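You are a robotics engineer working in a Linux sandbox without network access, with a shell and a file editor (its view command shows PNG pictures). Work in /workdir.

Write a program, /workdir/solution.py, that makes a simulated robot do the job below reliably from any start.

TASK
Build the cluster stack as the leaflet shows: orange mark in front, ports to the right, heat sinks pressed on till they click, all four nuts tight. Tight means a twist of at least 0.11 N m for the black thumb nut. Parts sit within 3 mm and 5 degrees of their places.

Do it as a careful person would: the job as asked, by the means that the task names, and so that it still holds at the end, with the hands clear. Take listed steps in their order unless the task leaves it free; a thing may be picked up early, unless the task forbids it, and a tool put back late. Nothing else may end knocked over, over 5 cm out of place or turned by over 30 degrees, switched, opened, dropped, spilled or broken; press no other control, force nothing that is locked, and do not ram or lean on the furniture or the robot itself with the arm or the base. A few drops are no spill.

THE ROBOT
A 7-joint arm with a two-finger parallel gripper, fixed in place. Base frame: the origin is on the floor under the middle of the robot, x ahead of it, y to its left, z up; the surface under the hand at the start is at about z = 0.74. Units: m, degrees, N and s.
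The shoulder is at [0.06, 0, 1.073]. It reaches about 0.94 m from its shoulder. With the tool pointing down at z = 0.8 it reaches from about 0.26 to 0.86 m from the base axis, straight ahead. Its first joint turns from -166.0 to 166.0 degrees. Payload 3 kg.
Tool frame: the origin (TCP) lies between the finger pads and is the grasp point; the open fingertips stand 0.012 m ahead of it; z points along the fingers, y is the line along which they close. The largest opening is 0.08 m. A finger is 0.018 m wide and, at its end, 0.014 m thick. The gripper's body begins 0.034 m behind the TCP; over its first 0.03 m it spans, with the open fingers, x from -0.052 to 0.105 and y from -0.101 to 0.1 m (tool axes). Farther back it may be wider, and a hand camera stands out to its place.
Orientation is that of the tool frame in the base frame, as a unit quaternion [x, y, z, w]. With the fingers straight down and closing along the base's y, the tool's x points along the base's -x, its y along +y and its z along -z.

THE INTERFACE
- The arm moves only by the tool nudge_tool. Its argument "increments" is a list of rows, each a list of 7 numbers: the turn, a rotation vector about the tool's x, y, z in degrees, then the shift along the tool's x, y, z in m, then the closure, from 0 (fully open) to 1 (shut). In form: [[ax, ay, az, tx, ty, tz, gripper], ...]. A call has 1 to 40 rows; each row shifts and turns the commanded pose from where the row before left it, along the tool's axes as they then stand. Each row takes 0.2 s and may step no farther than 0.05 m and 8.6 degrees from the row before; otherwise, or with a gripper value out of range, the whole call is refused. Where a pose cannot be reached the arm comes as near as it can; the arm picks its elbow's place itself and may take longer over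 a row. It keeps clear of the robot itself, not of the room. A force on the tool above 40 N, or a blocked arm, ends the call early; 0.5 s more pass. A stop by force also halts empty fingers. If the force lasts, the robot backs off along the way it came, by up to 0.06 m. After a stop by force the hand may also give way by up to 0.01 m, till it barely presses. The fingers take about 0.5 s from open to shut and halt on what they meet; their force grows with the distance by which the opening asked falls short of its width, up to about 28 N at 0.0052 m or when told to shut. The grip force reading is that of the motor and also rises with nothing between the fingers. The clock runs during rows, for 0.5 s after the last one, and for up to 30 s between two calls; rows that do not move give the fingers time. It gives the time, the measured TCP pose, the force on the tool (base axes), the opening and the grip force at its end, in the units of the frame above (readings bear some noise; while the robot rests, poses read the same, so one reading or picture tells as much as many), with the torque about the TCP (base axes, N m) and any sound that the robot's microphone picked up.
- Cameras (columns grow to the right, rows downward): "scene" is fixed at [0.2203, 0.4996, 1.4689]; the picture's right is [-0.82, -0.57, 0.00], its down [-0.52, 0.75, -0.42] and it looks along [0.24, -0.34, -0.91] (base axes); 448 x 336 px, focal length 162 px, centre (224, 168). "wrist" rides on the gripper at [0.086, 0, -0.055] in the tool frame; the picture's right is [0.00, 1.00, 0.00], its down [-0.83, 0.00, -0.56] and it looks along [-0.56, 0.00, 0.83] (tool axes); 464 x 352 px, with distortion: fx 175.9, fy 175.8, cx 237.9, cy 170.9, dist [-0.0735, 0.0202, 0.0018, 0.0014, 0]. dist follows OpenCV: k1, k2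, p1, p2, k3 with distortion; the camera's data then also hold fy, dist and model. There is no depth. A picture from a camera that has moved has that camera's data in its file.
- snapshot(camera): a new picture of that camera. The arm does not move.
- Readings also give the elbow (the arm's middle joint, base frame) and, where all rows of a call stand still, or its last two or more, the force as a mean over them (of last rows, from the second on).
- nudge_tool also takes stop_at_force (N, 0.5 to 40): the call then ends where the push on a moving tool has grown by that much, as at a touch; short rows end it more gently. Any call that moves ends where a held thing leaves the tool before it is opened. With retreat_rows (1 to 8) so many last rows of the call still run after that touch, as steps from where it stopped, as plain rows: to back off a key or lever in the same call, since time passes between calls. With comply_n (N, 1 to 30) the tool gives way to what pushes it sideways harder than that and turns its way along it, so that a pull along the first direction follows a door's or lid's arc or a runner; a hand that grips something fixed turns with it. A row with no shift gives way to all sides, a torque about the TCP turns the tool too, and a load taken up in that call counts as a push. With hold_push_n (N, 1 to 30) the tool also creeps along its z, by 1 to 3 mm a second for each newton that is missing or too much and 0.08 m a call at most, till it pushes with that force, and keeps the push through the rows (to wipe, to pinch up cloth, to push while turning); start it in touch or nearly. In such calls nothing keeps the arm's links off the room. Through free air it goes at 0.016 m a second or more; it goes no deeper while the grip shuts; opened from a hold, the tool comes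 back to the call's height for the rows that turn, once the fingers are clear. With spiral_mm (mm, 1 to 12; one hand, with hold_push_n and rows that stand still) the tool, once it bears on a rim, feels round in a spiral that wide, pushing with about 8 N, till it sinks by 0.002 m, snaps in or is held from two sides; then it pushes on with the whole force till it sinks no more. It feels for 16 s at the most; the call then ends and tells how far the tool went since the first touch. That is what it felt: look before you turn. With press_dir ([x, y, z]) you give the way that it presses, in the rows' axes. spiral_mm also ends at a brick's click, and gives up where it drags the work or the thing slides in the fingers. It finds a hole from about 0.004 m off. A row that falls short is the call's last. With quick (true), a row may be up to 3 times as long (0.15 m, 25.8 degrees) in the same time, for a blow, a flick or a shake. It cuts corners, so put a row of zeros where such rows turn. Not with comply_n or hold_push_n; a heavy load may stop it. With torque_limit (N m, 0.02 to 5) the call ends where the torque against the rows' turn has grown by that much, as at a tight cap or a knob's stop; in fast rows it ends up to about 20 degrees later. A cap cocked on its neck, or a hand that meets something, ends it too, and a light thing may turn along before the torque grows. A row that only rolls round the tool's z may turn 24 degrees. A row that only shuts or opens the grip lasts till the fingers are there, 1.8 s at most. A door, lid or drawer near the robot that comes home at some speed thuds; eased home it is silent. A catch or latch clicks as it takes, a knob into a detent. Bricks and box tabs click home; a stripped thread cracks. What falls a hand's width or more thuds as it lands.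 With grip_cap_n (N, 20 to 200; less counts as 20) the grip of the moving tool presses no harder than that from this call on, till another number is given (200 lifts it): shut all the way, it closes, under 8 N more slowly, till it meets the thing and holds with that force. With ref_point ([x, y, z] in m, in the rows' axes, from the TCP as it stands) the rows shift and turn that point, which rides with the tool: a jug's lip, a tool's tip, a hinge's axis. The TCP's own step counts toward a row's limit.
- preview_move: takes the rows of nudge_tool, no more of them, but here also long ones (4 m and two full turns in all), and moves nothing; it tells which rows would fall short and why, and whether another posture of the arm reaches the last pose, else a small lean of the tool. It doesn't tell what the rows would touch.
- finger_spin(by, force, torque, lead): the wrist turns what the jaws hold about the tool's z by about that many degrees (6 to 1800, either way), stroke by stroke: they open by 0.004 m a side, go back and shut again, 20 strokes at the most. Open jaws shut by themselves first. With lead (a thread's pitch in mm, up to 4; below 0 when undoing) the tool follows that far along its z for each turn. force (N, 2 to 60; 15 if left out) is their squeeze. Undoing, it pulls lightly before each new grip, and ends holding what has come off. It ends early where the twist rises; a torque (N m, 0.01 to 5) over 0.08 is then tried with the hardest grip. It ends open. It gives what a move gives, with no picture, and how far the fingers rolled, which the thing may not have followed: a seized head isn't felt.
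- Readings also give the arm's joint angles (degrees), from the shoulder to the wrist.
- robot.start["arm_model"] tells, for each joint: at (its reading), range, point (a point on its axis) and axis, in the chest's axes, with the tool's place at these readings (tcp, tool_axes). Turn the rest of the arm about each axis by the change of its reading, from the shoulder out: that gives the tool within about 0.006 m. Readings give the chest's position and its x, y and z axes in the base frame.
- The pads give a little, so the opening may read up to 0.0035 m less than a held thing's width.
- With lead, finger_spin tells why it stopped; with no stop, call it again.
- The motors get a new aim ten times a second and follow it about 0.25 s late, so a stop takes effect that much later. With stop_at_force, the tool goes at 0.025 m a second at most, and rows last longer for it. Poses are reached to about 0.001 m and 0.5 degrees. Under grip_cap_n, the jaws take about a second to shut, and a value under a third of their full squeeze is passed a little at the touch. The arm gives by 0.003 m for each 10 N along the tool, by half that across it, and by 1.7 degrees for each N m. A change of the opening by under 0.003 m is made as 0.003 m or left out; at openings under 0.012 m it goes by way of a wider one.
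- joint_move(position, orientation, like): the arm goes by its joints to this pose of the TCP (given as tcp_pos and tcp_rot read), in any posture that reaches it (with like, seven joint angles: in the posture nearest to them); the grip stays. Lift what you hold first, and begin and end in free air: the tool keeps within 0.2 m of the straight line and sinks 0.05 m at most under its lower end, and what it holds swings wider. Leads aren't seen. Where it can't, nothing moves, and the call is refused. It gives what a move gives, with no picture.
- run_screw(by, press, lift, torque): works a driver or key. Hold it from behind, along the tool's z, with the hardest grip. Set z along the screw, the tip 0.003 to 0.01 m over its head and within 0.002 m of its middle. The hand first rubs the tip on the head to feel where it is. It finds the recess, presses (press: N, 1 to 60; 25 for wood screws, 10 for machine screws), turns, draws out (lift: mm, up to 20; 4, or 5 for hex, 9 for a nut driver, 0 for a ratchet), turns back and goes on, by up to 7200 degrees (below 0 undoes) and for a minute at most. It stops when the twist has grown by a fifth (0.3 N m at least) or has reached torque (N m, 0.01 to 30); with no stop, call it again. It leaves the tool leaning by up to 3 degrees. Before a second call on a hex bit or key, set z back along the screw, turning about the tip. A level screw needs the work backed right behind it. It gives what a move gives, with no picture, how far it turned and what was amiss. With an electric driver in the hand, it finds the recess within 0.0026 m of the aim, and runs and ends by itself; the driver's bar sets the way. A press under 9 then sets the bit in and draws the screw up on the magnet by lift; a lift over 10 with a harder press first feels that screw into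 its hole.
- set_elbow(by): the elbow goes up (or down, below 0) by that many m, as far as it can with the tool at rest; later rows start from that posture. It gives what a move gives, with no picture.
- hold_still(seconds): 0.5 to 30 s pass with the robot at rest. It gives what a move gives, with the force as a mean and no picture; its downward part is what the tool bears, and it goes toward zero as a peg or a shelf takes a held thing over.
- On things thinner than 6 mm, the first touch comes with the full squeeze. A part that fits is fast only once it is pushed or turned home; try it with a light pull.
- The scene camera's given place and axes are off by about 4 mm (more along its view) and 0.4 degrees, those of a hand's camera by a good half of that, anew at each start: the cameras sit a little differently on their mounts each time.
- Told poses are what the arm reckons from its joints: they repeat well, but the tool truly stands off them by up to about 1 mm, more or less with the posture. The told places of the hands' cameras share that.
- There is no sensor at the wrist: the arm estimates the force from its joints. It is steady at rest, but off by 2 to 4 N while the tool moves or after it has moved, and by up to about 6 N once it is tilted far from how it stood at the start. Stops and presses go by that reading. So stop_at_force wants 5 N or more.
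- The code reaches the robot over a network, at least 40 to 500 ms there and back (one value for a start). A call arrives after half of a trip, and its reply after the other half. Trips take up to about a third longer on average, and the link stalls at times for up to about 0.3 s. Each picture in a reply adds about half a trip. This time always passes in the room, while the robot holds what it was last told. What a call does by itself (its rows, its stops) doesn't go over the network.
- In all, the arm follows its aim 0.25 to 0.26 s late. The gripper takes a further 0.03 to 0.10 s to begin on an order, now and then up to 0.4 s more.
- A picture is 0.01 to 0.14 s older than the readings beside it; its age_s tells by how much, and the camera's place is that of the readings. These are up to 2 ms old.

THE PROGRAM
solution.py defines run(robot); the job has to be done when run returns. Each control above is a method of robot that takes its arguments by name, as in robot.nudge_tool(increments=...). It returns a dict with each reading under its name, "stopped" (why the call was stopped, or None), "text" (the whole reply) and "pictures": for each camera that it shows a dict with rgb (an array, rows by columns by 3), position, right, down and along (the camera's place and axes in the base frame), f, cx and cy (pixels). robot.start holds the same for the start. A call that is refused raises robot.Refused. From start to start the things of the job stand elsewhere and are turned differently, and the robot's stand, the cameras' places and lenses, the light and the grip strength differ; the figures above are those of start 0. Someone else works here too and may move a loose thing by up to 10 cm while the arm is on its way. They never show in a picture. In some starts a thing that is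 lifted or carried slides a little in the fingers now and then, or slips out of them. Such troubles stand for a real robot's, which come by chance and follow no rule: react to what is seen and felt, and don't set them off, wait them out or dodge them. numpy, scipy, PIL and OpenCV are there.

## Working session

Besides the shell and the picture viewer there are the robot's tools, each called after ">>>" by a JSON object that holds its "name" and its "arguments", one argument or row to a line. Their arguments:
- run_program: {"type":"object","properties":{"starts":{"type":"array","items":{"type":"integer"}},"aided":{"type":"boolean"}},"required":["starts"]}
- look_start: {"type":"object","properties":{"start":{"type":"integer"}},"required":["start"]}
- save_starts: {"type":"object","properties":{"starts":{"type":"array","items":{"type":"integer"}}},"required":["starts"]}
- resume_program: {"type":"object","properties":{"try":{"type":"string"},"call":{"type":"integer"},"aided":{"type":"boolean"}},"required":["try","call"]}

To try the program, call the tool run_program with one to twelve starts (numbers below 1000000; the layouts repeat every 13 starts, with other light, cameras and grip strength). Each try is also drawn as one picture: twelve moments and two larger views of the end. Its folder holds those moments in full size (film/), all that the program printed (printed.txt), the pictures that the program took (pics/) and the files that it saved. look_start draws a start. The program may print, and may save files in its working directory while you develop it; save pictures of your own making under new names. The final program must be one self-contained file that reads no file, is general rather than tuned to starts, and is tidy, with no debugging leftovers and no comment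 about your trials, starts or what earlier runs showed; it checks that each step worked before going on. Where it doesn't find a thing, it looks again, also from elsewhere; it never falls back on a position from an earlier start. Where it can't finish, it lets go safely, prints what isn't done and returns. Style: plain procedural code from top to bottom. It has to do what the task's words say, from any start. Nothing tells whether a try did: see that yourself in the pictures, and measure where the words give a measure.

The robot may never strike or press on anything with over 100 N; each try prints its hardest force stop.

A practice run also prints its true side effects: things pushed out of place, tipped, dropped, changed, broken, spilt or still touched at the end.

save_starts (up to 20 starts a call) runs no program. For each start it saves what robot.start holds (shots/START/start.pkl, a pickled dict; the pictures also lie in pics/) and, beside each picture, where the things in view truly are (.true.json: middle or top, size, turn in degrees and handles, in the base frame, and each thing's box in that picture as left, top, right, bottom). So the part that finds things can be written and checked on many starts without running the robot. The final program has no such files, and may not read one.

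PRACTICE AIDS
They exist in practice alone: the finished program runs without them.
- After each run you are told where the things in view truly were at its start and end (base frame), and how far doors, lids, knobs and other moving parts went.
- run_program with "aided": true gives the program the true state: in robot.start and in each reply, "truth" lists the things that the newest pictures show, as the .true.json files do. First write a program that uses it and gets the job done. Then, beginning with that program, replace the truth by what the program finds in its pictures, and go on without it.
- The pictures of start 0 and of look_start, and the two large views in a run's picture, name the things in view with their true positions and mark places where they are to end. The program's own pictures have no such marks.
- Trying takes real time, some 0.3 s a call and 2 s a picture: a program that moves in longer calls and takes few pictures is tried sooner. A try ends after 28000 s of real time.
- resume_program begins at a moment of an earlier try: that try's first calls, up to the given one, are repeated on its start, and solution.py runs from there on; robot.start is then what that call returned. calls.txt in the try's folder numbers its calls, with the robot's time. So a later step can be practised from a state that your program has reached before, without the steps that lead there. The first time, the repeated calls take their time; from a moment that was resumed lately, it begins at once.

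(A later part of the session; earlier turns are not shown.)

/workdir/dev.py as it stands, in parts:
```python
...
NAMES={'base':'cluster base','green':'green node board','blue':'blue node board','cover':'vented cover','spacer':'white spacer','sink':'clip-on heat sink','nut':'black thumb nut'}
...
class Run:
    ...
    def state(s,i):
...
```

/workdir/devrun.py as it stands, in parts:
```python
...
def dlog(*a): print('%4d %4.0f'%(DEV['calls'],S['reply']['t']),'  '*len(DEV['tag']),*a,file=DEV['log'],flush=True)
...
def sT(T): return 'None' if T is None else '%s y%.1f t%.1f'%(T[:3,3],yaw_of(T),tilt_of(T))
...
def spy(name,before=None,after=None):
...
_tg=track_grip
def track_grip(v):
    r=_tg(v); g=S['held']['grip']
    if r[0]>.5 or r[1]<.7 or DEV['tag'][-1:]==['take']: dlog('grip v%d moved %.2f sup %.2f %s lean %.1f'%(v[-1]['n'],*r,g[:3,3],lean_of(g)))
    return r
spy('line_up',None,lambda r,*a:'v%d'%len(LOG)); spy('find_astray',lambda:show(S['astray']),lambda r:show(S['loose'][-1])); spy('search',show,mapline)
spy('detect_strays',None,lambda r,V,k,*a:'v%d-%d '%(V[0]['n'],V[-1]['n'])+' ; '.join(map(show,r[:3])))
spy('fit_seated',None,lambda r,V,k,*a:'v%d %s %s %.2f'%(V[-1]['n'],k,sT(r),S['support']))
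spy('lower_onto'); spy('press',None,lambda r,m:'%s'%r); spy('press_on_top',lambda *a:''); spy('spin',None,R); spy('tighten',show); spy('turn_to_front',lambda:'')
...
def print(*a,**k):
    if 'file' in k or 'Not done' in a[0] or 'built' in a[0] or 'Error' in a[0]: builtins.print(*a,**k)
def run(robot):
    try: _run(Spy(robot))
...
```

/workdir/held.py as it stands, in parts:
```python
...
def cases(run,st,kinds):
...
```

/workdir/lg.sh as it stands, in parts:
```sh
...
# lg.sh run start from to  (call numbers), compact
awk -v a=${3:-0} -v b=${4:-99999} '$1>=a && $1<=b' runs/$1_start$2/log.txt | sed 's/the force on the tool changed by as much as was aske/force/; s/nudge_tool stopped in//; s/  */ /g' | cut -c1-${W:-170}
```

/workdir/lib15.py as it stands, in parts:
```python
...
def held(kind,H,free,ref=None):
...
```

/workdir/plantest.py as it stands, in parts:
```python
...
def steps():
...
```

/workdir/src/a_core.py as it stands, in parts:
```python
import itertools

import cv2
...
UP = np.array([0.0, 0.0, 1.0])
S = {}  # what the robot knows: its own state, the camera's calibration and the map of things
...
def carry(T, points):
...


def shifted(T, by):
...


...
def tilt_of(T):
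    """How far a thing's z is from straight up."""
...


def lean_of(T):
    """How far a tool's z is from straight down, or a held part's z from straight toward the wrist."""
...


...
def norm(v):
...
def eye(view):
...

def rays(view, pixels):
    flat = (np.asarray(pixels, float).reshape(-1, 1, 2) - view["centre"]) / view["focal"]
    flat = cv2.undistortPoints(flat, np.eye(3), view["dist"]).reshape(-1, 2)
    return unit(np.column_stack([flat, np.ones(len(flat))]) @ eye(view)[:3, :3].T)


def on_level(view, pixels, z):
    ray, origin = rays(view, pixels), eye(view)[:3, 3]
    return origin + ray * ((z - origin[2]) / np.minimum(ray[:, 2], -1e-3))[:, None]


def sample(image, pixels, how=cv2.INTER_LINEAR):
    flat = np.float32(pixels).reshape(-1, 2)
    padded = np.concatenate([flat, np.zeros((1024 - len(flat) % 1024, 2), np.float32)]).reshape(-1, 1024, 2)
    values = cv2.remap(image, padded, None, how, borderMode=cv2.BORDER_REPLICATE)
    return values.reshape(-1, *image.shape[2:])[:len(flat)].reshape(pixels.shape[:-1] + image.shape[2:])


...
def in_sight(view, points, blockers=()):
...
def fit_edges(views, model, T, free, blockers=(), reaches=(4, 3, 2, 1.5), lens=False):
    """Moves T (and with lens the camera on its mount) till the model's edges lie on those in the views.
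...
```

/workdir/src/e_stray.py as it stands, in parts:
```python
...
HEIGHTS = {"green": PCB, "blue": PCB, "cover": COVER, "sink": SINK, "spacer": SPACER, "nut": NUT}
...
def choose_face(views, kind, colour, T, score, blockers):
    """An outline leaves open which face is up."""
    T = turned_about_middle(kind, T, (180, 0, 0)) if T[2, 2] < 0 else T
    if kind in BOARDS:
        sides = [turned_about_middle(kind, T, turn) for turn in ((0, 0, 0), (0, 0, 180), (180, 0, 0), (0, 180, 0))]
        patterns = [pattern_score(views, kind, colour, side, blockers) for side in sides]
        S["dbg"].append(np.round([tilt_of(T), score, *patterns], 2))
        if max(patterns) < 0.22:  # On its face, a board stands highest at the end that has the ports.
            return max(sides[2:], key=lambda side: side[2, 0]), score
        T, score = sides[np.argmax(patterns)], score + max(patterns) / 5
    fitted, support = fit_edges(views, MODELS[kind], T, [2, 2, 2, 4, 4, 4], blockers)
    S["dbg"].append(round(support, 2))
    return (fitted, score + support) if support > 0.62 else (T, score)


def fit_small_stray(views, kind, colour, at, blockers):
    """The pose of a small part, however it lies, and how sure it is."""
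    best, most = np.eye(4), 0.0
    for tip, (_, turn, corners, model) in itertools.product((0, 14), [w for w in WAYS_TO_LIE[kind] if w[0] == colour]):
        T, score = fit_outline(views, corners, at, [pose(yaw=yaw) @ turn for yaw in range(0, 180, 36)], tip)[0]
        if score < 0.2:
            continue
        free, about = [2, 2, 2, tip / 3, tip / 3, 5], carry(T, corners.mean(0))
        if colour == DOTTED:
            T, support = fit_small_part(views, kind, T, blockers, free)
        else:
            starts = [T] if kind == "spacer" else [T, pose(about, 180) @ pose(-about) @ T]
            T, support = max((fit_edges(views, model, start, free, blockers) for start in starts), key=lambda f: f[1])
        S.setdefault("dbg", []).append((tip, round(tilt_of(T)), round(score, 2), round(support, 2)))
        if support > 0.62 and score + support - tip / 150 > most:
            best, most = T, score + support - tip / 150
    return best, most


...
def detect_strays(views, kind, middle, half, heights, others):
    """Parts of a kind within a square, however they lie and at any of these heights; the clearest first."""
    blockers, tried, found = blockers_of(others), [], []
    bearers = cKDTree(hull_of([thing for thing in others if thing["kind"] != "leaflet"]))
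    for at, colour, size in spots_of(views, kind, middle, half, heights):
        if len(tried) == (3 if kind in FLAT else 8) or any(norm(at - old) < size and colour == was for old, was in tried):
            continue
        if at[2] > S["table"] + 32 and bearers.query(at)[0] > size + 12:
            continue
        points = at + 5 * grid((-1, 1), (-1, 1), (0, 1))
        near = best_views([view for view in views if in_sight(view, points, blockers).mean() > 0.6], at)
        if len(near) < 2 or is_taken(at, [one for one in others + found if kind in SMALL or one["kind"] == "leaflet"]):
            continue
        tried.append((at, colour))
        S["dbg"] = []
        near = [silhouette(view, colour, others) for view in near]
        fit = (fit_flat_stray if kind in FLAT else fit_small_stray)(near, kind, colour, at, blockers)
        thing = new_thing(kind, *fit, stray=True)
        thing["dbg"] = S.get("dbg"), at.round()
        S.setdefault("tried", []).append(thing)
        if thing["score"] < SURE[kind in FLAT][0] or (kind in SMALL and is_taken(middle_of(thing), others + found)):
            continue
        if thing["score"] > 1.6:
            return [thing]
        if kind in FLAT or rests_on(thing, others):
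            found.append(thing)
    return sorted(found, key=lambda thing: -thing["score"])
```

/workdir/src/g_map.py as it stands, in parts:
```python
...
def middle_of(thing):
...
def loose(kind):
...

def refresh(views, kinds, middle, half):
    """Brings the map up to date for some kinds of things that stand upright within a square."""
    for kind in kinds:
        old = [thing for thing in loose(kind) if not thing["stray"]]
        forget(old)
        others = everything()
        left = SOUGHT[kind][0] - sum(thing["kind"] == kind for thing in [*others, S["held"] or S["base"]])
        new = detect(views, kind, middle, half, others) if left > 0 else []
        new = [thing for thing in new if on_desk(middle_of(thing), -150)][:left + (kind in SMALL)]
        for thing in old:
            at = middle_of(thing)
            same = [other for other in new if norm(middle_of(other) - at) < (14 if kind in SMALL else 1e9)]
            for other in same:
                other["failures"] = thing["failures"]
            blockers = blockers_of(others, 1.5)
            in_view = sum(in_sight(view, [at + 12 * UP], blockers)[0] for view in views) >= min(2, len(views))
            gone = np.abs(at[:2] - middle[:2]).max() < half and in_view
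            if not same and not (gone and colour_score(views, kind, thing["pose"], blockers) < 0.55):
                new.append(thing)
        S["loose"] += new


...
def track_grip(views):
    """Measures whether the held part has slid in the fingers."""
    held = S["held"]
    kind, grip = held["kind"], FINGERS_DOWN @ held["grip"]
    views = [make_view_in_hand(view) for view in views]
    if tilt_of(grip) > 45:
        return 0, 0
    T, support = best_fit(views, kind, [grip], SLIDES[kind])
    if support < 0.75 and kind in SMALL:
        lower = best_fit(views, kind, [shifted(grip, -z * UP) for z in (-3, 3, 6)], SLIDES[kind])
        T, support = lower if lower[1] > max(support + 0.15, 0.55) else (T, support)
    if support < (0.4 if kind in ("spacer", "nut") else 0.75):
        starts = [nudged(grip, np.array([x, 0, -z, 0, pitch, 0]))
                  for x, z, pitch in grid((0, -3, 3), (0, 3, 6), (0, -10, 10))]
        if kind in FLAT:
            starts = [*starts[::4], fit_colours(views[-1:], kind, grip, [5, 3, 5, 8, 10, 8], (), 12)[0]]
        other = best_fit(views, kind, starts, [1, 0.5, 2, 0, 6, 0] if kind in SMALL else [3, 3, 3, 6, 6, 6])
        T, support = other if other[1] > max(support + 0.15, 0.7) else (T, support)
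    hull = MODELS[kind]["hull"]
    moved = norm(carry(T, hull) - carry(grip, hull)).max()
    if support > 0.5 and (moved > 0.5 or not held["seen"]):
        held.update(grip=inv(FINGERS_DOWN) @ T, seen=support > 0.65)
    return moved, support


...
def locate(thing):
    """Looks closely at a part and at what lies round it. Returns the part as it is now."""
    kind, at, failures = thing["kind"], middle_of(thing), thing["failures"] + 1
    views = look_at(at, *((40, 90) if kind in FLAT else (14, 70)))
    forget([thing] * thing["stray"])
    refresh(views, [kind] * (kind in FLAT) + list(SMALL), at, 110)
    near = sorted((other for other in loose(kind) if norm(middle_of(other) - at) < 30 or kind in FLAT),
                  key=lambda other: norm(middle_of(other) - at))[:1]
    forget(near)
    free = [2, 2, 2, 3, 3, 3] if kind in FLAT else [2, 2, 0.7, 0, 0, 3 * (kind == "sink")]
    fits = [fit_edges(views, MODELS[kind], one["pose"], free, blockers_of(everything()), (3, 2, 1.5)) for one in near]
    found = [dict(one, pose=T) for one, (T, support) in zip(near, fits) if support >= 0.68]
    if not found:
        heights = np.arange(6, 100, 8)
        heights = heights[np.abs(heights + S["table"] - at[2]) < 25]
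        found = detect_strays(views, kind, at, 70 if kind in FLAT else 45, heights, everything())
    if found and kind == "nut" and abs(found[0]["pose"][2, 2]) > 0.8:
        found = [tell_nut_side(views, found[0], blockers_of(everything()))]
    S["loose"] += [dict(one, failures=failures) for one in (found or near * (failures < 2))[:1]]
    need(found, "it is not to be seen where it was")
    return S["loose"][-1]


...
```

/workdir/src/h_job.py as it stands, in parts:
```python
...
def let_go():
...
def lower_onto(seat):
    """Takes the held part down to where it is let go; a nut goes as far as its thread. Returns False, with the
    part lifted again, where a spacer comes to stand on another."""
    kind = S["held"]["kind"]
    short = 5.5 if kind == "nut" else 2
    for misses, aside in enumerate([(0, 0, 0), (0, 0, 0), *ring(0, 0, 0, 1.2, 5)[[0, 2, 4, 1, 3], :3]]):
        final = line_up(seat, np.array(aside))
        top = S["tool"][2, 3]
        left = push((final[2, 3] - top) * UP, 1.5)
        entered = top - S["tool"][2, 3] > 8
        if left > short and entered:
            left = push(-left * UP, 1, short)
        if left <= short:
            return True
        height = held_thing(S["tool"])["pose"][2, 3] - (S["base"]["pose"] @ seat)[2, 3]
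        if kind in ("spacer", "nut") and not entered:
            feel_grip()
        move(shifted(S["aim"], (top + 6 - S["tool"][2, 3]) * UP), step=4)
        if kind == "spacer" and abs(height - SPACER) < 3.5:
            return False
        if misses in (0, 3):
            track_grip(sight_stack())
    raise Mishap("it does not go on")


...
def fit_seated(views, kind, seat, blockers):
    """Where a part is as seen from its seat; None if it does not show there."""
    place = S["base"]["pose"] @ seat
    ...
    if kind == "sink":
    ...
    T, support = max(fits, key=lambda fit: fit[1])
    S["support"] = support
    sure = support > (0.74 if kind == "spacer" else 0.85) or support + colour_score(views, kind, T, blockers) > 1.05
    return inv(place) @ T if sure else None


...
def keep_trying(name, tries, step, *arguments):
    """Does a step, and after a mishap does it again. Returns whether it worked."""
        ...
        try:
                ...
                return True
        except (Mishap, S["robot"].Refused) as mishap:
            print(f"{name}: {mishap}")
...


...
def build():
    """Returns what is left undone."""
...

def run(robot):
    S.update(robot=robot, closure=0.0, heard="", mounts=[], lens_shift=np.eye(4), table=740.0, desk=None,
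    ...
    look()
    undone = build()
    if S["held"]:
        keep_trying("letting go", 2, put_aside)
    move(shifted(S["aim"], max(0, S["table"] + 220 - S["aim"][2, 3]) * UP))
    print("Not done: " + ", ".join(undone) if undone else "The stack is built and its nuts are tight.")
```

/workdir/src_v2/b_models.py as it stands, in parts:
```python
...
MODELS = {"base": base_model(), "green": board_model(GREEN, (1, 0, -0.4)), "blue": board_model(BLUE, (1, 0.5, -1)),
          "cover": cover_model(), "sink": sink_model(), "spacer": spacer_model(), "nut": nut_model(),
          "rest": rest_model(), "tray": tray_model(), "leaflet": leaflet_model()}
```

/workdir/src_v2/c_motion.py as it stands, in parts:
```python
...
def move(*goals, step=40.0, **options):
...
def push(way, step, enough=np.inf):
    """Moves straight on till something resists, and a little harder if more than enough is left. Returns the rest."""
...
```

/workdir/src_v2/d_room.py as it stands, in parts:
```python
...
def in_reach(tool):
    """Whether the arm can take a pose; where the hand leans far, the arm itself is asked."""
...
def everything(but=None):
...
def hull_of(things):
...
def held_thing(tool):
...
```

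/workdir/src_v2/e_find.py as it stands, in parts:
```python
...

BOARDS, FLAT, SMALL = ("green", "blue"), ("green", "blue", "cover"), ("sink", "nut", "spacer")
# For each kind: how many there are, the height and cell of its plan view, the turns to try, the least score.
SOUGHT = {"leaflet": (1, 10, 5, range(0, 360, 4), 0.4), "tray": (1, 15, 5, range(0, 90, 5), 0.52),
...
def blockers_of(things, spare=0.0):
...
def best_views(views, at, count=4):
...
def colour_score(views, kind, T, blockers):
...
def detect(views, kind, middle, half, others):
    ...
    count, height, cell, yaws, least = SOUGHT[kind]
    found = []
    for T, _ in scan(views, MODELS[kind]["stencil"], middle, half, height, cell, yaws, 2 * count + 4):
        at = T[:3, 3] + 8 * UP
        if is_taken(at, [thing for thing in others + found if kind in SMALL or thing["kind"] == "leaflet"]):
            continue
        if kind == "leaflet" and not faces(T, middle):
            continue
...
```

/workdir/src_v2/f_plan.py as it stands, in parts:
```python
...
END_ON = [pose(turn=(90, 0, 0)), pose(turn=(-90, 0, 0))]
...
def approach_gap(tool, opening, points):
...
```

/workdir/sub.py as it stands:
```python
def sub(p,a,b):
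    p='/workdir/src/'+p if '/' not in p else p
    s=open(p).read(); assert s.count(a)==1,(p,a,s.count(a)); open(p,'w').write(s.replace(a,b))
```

```bash
cd /workdir; cat > ed1.py <<'E'
from sub import sub
sub('h_job.py','''    S["support"] = support
    sure = support > (0.74 if kind == "spacer" else 0.85) or support''','''    sure = support > (0.74 if kind in ROUND else 0.85) or support''')
sub('h_job.py','''        if kind in ("spacer", "nut") and not entered:''','''        if kind in ROUND and not entered:''')
sub('e_find.py','''BOARDS, FLAT, SMALL = ("green", "blue"), ("green", "blue", "cover"), ("sink", "nut", "spacer")
''','''BOARDS, ROUND = ("green", "blue"), ("nut", "spacer")
FLAT, SMALL = (*BOARDS, "cover"), ("sink", *ROUND)
''')
sub('g_map.py','''(0.4 if kind in ("spacer", "nut") else 0.75)''','''(0.4 if kind in ROUND else 0.75)''')
sub('g_map.py','''    """Measures whether the held part has slid in the fingers."""''','''    """Measures whether the held part has slid in the fingers. One picture can't tell a slide along the fingers
    from one across them, so the first, which its weight brings about, is tried first."""''')
sub('g_map.py','''        return 0, 0
''','''        return
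''')
sub('g_map.py','''seen=support > 0.65)
    return moved, support
''','''seen=support > 0.65)
''')
sub('g_map.py','''    fits = [fit_edges(views, MODELS[kind], one["pose"], free, blockers_of(everything()), (3, 2, 1.5)) for one in near]
    found = [dict(one, pose=T) for one, (T, support) in zip(near, fits) if support >= 0.68]
    if not found:
''','''    found = []
    for one in near or [thing] * (not thing["stray"]):
        T, support = fit_edges(views, MODELS[kind], one["pose"], free, blockers_of(everything()), (3, 2, 1.5))
        found = [dict(one, pose=T)] * int(support >= (0.68 if near else 0.85))
    if not found:
''')
sub('e_stray.py','''        S["dbg"].append(np.round([tilt_of(T), score, *patterns], 2))
''','')
sub('e_stray.py','''    S["dbg"].append(round(support, 2))
''','')
sub('e_stray.py','''        S.setdefault("dbg", []).append((tip, round(tilt_of(T)), round(score, 2), round(support, 2)))
''','')
sub('e_stray.py','''        S["dbg"] = []
''','')
sub('e_stray.py','''        thing["dbg"] = S.get("dbg"), at.round()
        S.setdefault("tried", []).append(thing)
''','')
sub('e_stray.py','''        if len(tried) == (3 if kind in FLAT else 8) or any(norm(at - old) < size and colour == was for old, was in tried):
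            continue
''','''        if len(tried) == (3 if kind in FLAT else 8):
            break
        if any(norm(at - old) < size and colour == was for old, was in tried):
            continue
''')
E
python3 ed1.py; awk 'length>120{print FILENAME":"FNR": "$0}' src/*.py; grep -n "dbg\|tried\"" src/*.py; python3 -m pyflakes --version 2>&1 | head -1; for s in 53 56 63 64 65; do grep -A3 " search v" runs/030_start$s/log.txt | grep -- "search\|detect_strays" | sed 's/  */ /g' | cut -c1-200; done
```

```text
src/c_motion.py:101:     """Returns whether the tool is at the goal; if not, it mends the aim, by way of a rise, as tiny steps are skipped."""
src/f_plan.py:19:          "sink": [((0, 0, 10), (7, 9, 11, 13), about_z((0, 90, 180, 270)), 27, 0), ((0, 0, 7.5), (8, 13), END_ON, 15, 9)],
src/f_plan.py:170:             if all(approach_gap(shifted(tool, t * way), 0, points) > 1 for t in np.linspace(0, 1, 5)) and in_reach(tool):
python3.13: No module named pyflakes
 606 1348 search v247 nut
 712 1735 search v281 nut
 717 1977 search v286 nut
 395 622 search v168 sink
 692 1646 search v281 nut
```

```bash
cd /workdir; for s in 53 56 63 64 65; do echo == $s; grep "survey ->\|locate -> .*\(nut\|sink\)" runs/030_start$s/log.txt | sed 's/  */ /g; s/spa([^)]*) //g; s/\(lea\|tra\|gre\|blu\|cov\|res\)([^)]*) //g' | cut -c1-170; done
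```

```text
== 53
 59 101 survey -> sin(617,360|1.8) sin(559,396|1.7) nut(358,349|1.7) nut(398,304|1.7) nut(393,424|1.5) nut(493,282|1.5) spa(186,533|1.6)
 97 188 locate -> sink [559. 395.3 740. ] y6.3 t0.0 s1.76
 312 560 locate -> sink [616.3 360. 740.3] y64.7 t0.0 s1.55
 540 914 locate -> STRAY nut [357.6 350.1 739.7] y91.9 t0.0 s1.51 |true d[ 0.4 -0.1 -0.2] t0 y-55.0
 577 1136 locate -> nut [493.7 282.4 739.5] y0.0 t0.0 s1.36
 636 1395 survey -> nut(398,304|1.7) nut(393,424|1.5)
 643 1412 locate -> nut [397.7 304.7 739.7] y0.0 t0.0 s1.41
 680 1642 locate -> nut [392.9 423.6 739.9] y0.0 t0.0 s1.40
== 56
 89 186 survey -> sin(827,-40|1.7) sin(814,-179|1.6) nut(620,-198|1.9) nut(634,-59|1.8) nut(709,-7|1.5) nut(620,-3|1.5) spa(747,255|1.7)
 168 356 locate -> sink [826.6 -40.2 740.2] y14.4 t0.0 s1.56
 399 788 locate -> sink [ 814.4 -178.5 740. ] y52.7 t0.0 s1.54
 652 1248 locate -> STRAY nut [619.3 -3.1 739.6] y53.3 t0.0 s1.37 |true d[-0.3 -0.9 -0.1] t0 y109.0
 686 1512 locate -> STRAY nut [634.5 -59. 739.6] y25.5 t0.0 s1.46 |true d[-0.5 -1. -0.1] t0 y-112.0
 742 1786 survey -> nut(618,-197|1.8) nut(709,-7|1.5)
 748 1802 locate -> STRAY nut [709. -7.2 739.7] y103.8 t0.0 s1.39 |true d[-0. -0.8 -0.2] t0 y-72.0
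 783 2020 locate -> nut [ 619.2 -197.3 739.7] y0.0 t0.0 s1.39
== 63
 65 134 survey -> sin(615,423|1.7) sin(487,608|1.7) nut(563,320|1.9) nut(541,513|1.6) nut(554,465|1.6) nut(406,383|1.6) spa(131,655|1.7)
 103 228 locate -> sink [486.9 608.1 739.9] y74.8 t0.0 s1.51
 132 288 locate -> sink [499.2 607. 739.9] y8.3 t0.0 s1.66
 342 710 locate -> sink [614.7 422.9 739.8] y14.3 t0.0 s1.73
 375 778 locate -> sink [615.9 421.4 740. ] y10.2 t0.0 s1.68
 591 1196 locate -> nut [554.5 465.8 739.6] y0.0 t0.0 s1.52
 626 1447 locate -> nut [541.1 513.9 739.7] y0.0 t0.0 s1.50
 657 1665 locate -> nut [563.6 320.1 739.7] y0.0 t0.0 s1.46
 692 1740 locate -> nut [563.9 317.2 739.6] y0.0 t0.0 s1.42
 747 2033 survey -> nut(406,383|1.6)
 753 2050 locate -> nut [406.2 383.7 739.6] y0.0 t0.0 s1.49
== 64
 59 96 survey -> sin(539,368|1.7) nut(413,291|1.8) nut(486,331|1.7) nut(627,364|1.4) nut(561,436|1.4) spa(279,480|1.7)
 120 214 locate -> sink [539.1 368.2 740.6] y17.3 t0.0 s1.72
 425 666 survey -> sin(674,445|1.7) nut(413,291|1.8) nut(487,331|1.7) nut(627,364|1.4) nut(561,436|1.3) spa(242,552|1.8)
 431 685 locate -> sink [674.2 446. 740.2] y24.1 t0.0 s1.73
 831 1257 locate -> nut [413.6 291.3 740.1] y0.0 t0.0 s1.44
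 876 1460 locate -> nut [487. 331.6 739.9] y0.0 t0.0 s1.33
 913 1683 locate -> nut [560.4 436.2 739.7] y0.0 t0.0 s1.41
 950 1928 locate -> nut [627.1 364.3 739.9] y0.0 t0.0 s1.41
 973 1966 locate -> nut [646.1 401. 739.9] y0.0 t0.0 s1.29
== 65
 59 93 survey -> sin(626,423|1.6) sin(525,398|1.6) nut(568,370|1.8) nut(504,208|1.7) nut(514,309|1.6) nut(515,476|1.4) spa(245,665|1.6)
 127 213 locate -> sink [525. 398.4 740.6] y55.2 t0.0 s1.48
 359 576 locate -> sink [626.4 423.8 740.6] y29.1 t0.0 s1.63
 573 911 locate -> nut [514.9 309.9 740. ] y0.0 t0.0 s1.40
 618 1170 locate -> nut [568.5 371.2 740. ] y0.0 t0.0 s1.38
 662 1407 locate -> nut [515.5 476. 740.2] y0.0 t0.0 s1.42
 722 1687 survey -> nut(504,209|1.7)
 729 1704 locate -> nut [504.3 208.9 739.9] y0.0 t0.0 s1.36
```

```bash
cd /workdir; cat > reft.py <<'E'
from dev import *
import sys
for st in map(int,sys.argv[1:]):
    r=Run(30,st); i=0
    while i<len(r.V)-4:
        if all(r.V[i+k]['tag'].endswith('locate') for k in range(3)):
            a=pickle.loads(r.V[i+2]['state'])['loose']; b=pickle.loads(r.V[i+3]['state'])['loose']
            lost=[t for t in a if t['kind'] in SMALL and not any(norm(t['pose'][:3,3]-u['pose'][:3,3])<14 and u['kind']==t['kind'] for u in b)]
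            r.state(i+2); V=r[i:i+3]
            for t in lost:
                tr=[u for k in range(i-30,i+3) for u in r.V[max(k,0)]['truth'] or [] if u['name']==NAMES[t['kind']] and norm(np.array(u['centre'])*1000-middle_of(t))<5]
                now=[u for k in range(i,i+3) for u in r.V[k]['truth'] or [] if u['name']==NAMES[t['kind']] and norm(np.array(u['centre'])*1000-middle_of(t))<5]
                bl=blockers_of([u for u in everything() if u['kind']!=t['kind'] or u in S['stack']] if 0 else [u for u in everything() if norm(u['pose'][:3,3]-t['pose'][:3,3])>1],1.5)
                print(st,i,t['kind'],t['pose'][:2,3],'s%.2f'%t['score'],'real' if now else 'was' if tr else 'phantom','col %.2f'%colour_score(V,t['kind'],t['pose'],bl),'sup %.2f'%fit_edges(V,MODELS[t['kind']],t['pose'],[1,1,0,0,0,0],bl,(2,1.5))[1],'dist %.0f'%norm(V[1]['tool'][:2,3]-t['pose'][:2,3]))
            i+=3
        else: i+=1
E
python3 reft.py 53 54 68 56 57 58 59 61 62 63 64 65
```

```text
53 99 spacer [256.99 574.  ] s1.94 was col -0.03 sup 0.37 dist 1
53 220 nut [393.32 423.54] s1.50 real col -0.01 sup 0.94 dist 81
53 234 nut [397.79 304.77] s1.39 real col 0.11 sup 0.86 dist 100
54 61 nut [410.17 426.18] s1.48 real col 0.31 sup 0.92 dist 75
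54 213 nut [428.84 568.69] s1.28 real col 0.25 sup 0.93 dist 120
68 124 nut [ 730.3  -221.82] s1.32 phantom col 0.18 sup 0.37 dist 56
68 136 nut [ 744.47 -229.4 ] s1.71 real col 0.51 sup 0.93 dist 107
56 50 nut [ 621.11 -197.72] s1.70 real col 0.24 sup 0.93 dist 87
56 129 nut [708.74  -7.  ] s1.53 real col 0.26 sup 0.92 dist 73
56 269 nut [708.78  -7.03] s1.70 real col 0.23 sup 0.96 dist 91
57 29 nut [680.3  174.14] s1.33 real col 0.50 sup 0.93 dist 86
59 128 nut [567.12 310.03] s1.83 real col 0.23 sup 0.92 dist 99
59 128 nut [561.81 181.07] s1.32 real col 0.29 sup 0.97 dist 147
61 30 nut [493.55 381.07] s1.82 real col 0.17 sup 0.97 dist 120
61 30 nut [581.93 280.42] s1.56 real col 0.34 sup 0.96 dist 49
61 52 nut [456.78 360.64] s1.47 real col 0.10 sup 0.94 dist 110
61 119 spacer [435.76 689.1 ] s1.14 phantom col -0.08 sup 0.58 dist 25
61 142 nut [634.96 397.2 ] s1.27 phantom col 0.15 sup 0.47 dist 16
61 270 nut [493.6 381.3] s1.62 real col 0.33 sup 0.95 dist 42
62 37 nut [513.74 360.4 ] s1.58 real col 0.20 sup 0.77 dist 104
62 52 nut [668.56 590.1 ] s1.34 phantom col 0.00 sup 0.43 dist 111
62 228 nut [491.38 457.01] s1.50 real col 0.32 sup 0.83 dist 89
63 33 nut [563.27 319.65] s1.87 real col 0.50 sup 0.96 dist 109
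63 44 nut [549.62 499.71] s1.31 phantom col -0.08 sup 0.25 dist 124
63 112 nut [406.05 383.5 ] s1.56 real col 0.42 sup 0.96 dist 118
63 112 nut [541.24 513.83] s1.55 real col 0.27 sup 0.98 dist 71
63 167 nut [541.77 513.26] s1.62 real col 0.46 sup 0.92 dist 58
64 51 nut [486.48 331.24] s1.73 real col 0.35 sup 0.88 dist 64
64 287 spacer [462.85 520.55] s1.49 real col 0.69 sup 0.84 dist 0
65 30 nut [514.45 309.22] s1.62 real col 0.32 sup 0.92 dist 43
65 40 nut [504.21 208.76] s1.73 real col 0.51 sup 0.95 dist 113
65 147 nut [568.44 371.04] s1.63 real col 0.27 sup 0.80 dist 77
65 220 nut [515.66 475.88] s1.61 real col 0.28 sup 0.88 dist 110
```

```bash
cd /workdir; cat > ed1.py <<'E'
from sub import sub
sub('g_map.py','''            blockers = blockers_of(others, 1.5)
            in_view = sum(in_sight(view, [at + 12 * UP], blockers)[0] for view in views) >= min(2, len(views))
            gone = np.abs(at[:2] - middle[:2]).max() < half and in_view
            if not same and not (gone and colour_score(views, kind, thing["pose"], blockers) < 0.55):
                new.append(thing)
''','''            within = np.abs(at[:2] - middle[:2]).max() < half
            if not same and not (within and is_gone(views, thing, blockers_of(others, 1.5))):
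                new.append(thing)
''')
sub('g_map.py','''def refresh(views''','''def is_gone(views, thing, blockers):
    """Whether the views show a thing's place, but neither its colours nor its edges."""
    kind, T, at = thing["kind"], thing["pose"], middle_of(thing)
    if sum(in_sight(view, [at + 12 * UP], blockers)[0] for view in views) < min(2, len(views)):
        return False
    support = fit_edges(best_views(views, at), MODELS[kind], T, [1, 1, 0, 0, 0, 0], blockers, (2, 1.5))[1]
    return support < 0.68 and colour_score(views, kind, T, blockers) < 0.55


def refresh(views''')
sub('c_motion.py','''    """Returns whether the tool is at the goal; if not, it mends the aim, by way of a rise, as tiny steps are skipped."""''','''    """Returns whether the tool is at the goal. If not, it mends the aim, by way of a rise: the arm skips tiny steps."""''')
sub('f_plan.py','''27, 0), ((0, 0, 7.5), (8, 13), END_ON, 15, 9)],''','''27, 0),
                  ((0, 0, 7.5), (8, 13), END_ON, 15, 9)],''')
sub('f_plan.py','''            if all(approach_gap(shifted(tool, t * way), 0, points) > 1 for t in np.linspace(0, 1, 5)) and in_reach(tool):''','''            gaps = (approach_gap(shifted(tool, share * way), 0, points) for share in np.linspace(0, 1, 5))
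            if all(gap > 1 for gap in gaps) and in_reach(tool):''')
sub('h_job.py','''        except (Mishap, S["robot"].Refused) as mishap:''','''        except (Mishap, S["robot"].Refused, ValueError) as mishap:''')
sub('h_job.py','''    undone = build()
    if S["held"]:
        keep_trying("letting go", 2, put_aside)
    move(shifted(S["aim"], max(0, S["table"] + 220 - S["aim"][2, 3]) * UP))
''','''    undone = build()
    keep_trying("standing clear", 2, stand_clear)
''')
sub('h_job.py','''def run(robot):''','''def stand_clear():
    """What is still held is set down where the hand is. Then the hand rises."""
    if S["held"]:
        push((S["table"] - hull_of([held_thing(S["tool"])])[:, 2].min()) * UP, 2, 6)
        let_go()
    move(shifted(S["aim"], max(0, S["table"] + 220 - S["aim"][2, 3]) * UP))


def run(robot):''')
sub('a_core.py','''import itertools
''','''"""Builds the cluster stack as the leaflet shows it.

The hand's camera finds the base and maps the loose parts. Each part is then looked at closely, picked up, measured
in the fingers, lowered onto its rods or chip, and checked on its seat. A part that has been moved or dropped is
searched for and fetched again. Last, the stack is turned till its mark is in front, and each nut is tried for tight.
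"""
import itertools
''')
sub('./devrun.py','''    r=_tg(v); g=S['held']['grip']
    if r[0]>.5 or r[1]<.7 or DEV['tag'][-1:]==['take']: dlog('grip v%d moved %.2f sup %.2f %s lean %.1f'%(v[-1]['n'],*r,g[:3,3],lean_of(g)))
    return r''','''    g0=S['held']['grip']; DEV['sups']=[]; _tg(v); g=S['held']['grip']; h=MODELS[S['held']['kind']]['hull']; r=norm(carry(g,h)-carry(g0,h)).max(),max(DEV['sups']+[0])
    if r[0]>.7 or r[1]<.6 or DEV['tag'][-1:]==['take']: dlog('grip v%d moved %.2f sup %.2f %s lean %.1f'%(v[-1]['n'],*r,g[:3,3],lean_of(g)))
_fe=fit_edges
def fit_edges(*a,**k):
    r=_fe(*a,**k); DEV.setdefault('sups',[]).append(r[1]); return r''')
sub('./devrun.py',"""spy('fit_seated',None,lambda r,V,k,*a:'v%d %s %s %.2f'%(V[-1]['n'],k,sT(r),S['support']))""","""_fs=fit_seated
def fit_seated(V,k,*a):
    DEV['sups']=[]; r=_fs(V,k,*a); dlog('fit_seated -> v%d %s %s %.2f'%(V[-1]['n'],k,sT(r),max(DEV['sups'][:3]))); return r""")
sub('./devrun.py',"""or 'Error' in a[0]: builtins.print(*a,**k)""","""or 'Error' in a[0]: builtins.print(*a,**k)
    else: dlog('PRINT',*a)""")
E
python3 ed1.py; awk 'length>120{print FILENAME":"FNR": "$0}' src/*.py; cat build.sh; sh build.sh; python3 -c "
import ast,builtins,re
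src=''.join(open('src/'+f).read() for f in sorted(__import__('os').listdir('src')) if f.endswith('.py'))
t=ast.parse(src)
names=[n.name for n in t.body if isinstance(n,ast.FunctionDef)]+[x.id for n in t.body if isinstance(n,ast.Assign) for tg in n.targets for x in ast.walk(tg) if isinstance(x,ast.Name)]
for n in names:
    c=len(re.findall(r'\b'+n+r'\b',src))
    if c<2: print('unused',n)
g={}; exec(src,g)
import symtable
def walk(s):
    for y in s.get_symbols():
        if y.is_global() and y.is_referenced() and y.get_name() not in g and not hasattr(builtins,y.get_name()): print('undefined',y.get_name(),s.get_name())
        if s.get_type()=='function' and y.is_local() and y.is_assigned() and not y.is_referenced() and y.get_name()!='_' and not any(y.get_name() in c.get_identifiers() for c in s.get_children()): print('unused local',y.get_name(),s.get_name())
    for c in s.get_children(): walk(c)
walk(symtable.symtable(src,'s','exec'))
"
```

```text
#!/bin/sh
cat src/*.py devrun.py $1 > solution.py && python3 -m py_compile solution.py && python3 -m pyflakes solution.py 2>/dev/null | head
unused on_level
unused run
unused local moved misses
unused local shift misses
unused local k genexpr
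unused local band search_outline
unused local wide fit_outline
unused local turn fit_small_stray
unused local colour spots_of
unused local size spots_of
unused local stencil spots_of
unused local points detect_strays
unused local shape openness
unused local spot plan_drag
unused local lean plan_drag
unused local free fit_seated
```

```bash
cd /workdir; cat > ed1.py <<'E'
from sub import sub
sub('a_core.py','''def on_level(view, pixels, z):
    ray, origin = rays(view, pixels), eye(view)[:3, 3]
    return origin + ray * ((z - origin[2]) / np.minimum(ray[:, 2], -1e-3))[:, None]


''','')
E
python3 ed1.py; grep -n "rays(" src/*.py; python3 - <<'E'
import re
s=open('/workdir/src/a_core.py').read()
if len(re.findall(r'\brays\(',''.join(open(f).read() for f in __import__('glob').glob('/workdir/src/*.py'))))==1:
    a=s.index('def rays('); b=s.index('def sample(')
    open('/workdir/src/a_core.py','w').write(s[:a]+s[b:]); print('removed rays')
E
sh build.sh; cat > t1.py <<'E'
from dev import *
import held
# offline check of the edited functions
r=Run(30,62); r.state(297); S.update(misses=[],mishaps=0); V=r[295:298]
look_at=lambda *a:V
th=min(loose('nut'),key=lambda t:norm(t['pose'][:2,3]-(542,534))); t=locate(th); print(t['pose'][:3,3],tilt_of(t['pose']),t['stray'],len(S['loose']))
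r=Run(30,54); r.state(256); V=r[254:257]
th=min(loose('nut'),key=lambda t:norm(t['pose'][:2,3]-(410,426))); n=len(S['loose']); t=locate(th); print(t['pose'][:3,3],tilt_of(t['pose']),t['stray'],n,len(S['loose']))
for st,kind in ((57,'spacer'),(62,'spacer'),(58,'nut'),(62,'nut'),(68,'sink'),(64,'cover')):
    r,C=held.cases(30,st,[kind])
    for c in C:
        r.state(c[0][0]); E=[]
        for i,e,t,tl,tag in c:
            track_grip([r[i]])
            if t is not None: E.append(carry(S['held']['grip'],(0,0,HEIGHTS[kind]/2))-t)
        print(st,kind,c[0][0],len(c),np.abs(E[1:] or E).max(0),'lean %.1f'%lean_of(S['held']['grip']))
E
python3 t1.py
```

```text
src/a_core.py:121:def rays(view, pixels):
src/e_stray.py:209:def detect_strays(views, kind, middle, half, heights, others):
src/g_map.py:222:        found = detect_strays(views, kind, at, 70 if kind in FLAT else 45, heights, everything())
src/g_map.py:240:        found = detect_strays(views, kind, middle, half, range(6, 96 if on_stack else 40, 8), everything())
src/g_map.py:252:            strays = detect_strays(views, kind, S["base"]["pose"][:3, 3], span, (6, 14, 30, 54), everything())
removed raysTraceback (most recent call last):
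  File "/workdir/t1.py", line 6, in <module>
    th=min(loose('nut'),key=lambda t:norm(t['pose'][:2,3]-(542,534))); t=locate(th); print(t['pose'][:3,3],tilt_of(t['pose']),t['stray'],len(S['loose']))
                                                                         ~~~~~~^^^^
  File "<string>", line 1564, in locate
  File "<string>", line 1553, in look_at
  File "<string>", line 704, in look_round
  File "<string>", line 693, in viewpoint
KeyError: 'view'
```

```bash
cd /workdir; sed -i 's/^look_at=lambda \*a:V/import dev; dev.look_at=lambda *a:V/' t1.py; python3 t1.py
```

```text
[542.86 534.43 740.17] 0.0 False 4
[410.48 426.04 739.58] 0.0 False 5 5
57 spacer 73 27 [1.73 1.71 0.74] lean 0.0
57 spacer 110 5 [1.33 0.62 0.71] lean 0.0
57 spacer 126 3 [1.34 0.93 0.48] lean 0.0
57 spacer 138 3 [1.71 0.28 0.33] lean 0.0
57 spacer 183 23 [1.43 1.09 0.94] lean 0.0
57 spacer 216 4 [1.69 0.54 0.24] lean 0.0
57 spacer 229 24 [1.81 1.53 0.6 ] lean 0.0
57 spacer 262 23 [1.72 1.31 0.48] lean 0.0
57 spacer 297 2 [0.06 0.85 0.51] lean 25.0
57 spacer 305 40 [1.46 1.5  0.8 ] lean 0.0
57 spacer 357 4 [2.77 1.09 2.47] lean 0.0
62 spacer 76 8 [0.52 0.82 0.49] lean 0.0
62 spacer 93 3 [0.42 0.35 0.41] lean 0.0
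62 spacer 105 3 [0.15 1.06 0.09] lean 0.0
62 spacer 117 3 [0.29 0.47 0.44] lean 0.0
62 spacer 172 3 [0.29 0.24 0.22] lean 0.0
62 spacer 185 18 [0.49 1.19 0.55] lean 0.0
62 spacer 212 13 [0.9  0.93 0.59] lean 0.0
62 spacer 235 4 [0.28 0.22 0.18] lean 0.0
58 nut 303 5 [0.47 0.53 0.58] lean 0.0
58 nut 316 3 [0.4  0.63 0.12] lean 0.0
58 nut 327 6 [0.91 0.75 0.47] lean 0.0
58 nut 341 2 [0.34 0.29 0.73] lean 20.0
58 nut 349 3 [0.18 0.48 0.25] lean 0.0
62 nut 261 4 [0.25 0.66 0.65] lean 0.0
62 nut 274 2 [2.68 0.37 1.35] lean 155.0
62 nut 281 2 [1.39 0.04 0.36] lean 65.0
62 nut 289 3 [0.94 0.39 0.43] lean 0.0
62 nut 300 2 [2.51 0.52 1.97] lean 65.0
62 nut 309 2 [1.78 0.07 2.97] lean 65.0
62 nut 319 2 [1.22 0.23 0.81] lean 155.0
62 nut 327 2 [1.31 0.04 2.52] lean 65.0
62 nut 335 3 [0.3  1.07 0.16] lean 0.0
62 nut 343 4 [0.58 0.58 0.17] lean 0.0
62 nut 356 3 [0.46 0.62 0.53] lean 0.0
68 sink 56 3 [1.13 1.12 0.61] lean 0.4
68 sink 142 7 [1.26 1.23 0.82] lean 15.2
64 cover 338 10 [1.08 0.43 0.82] lean 12.6
```

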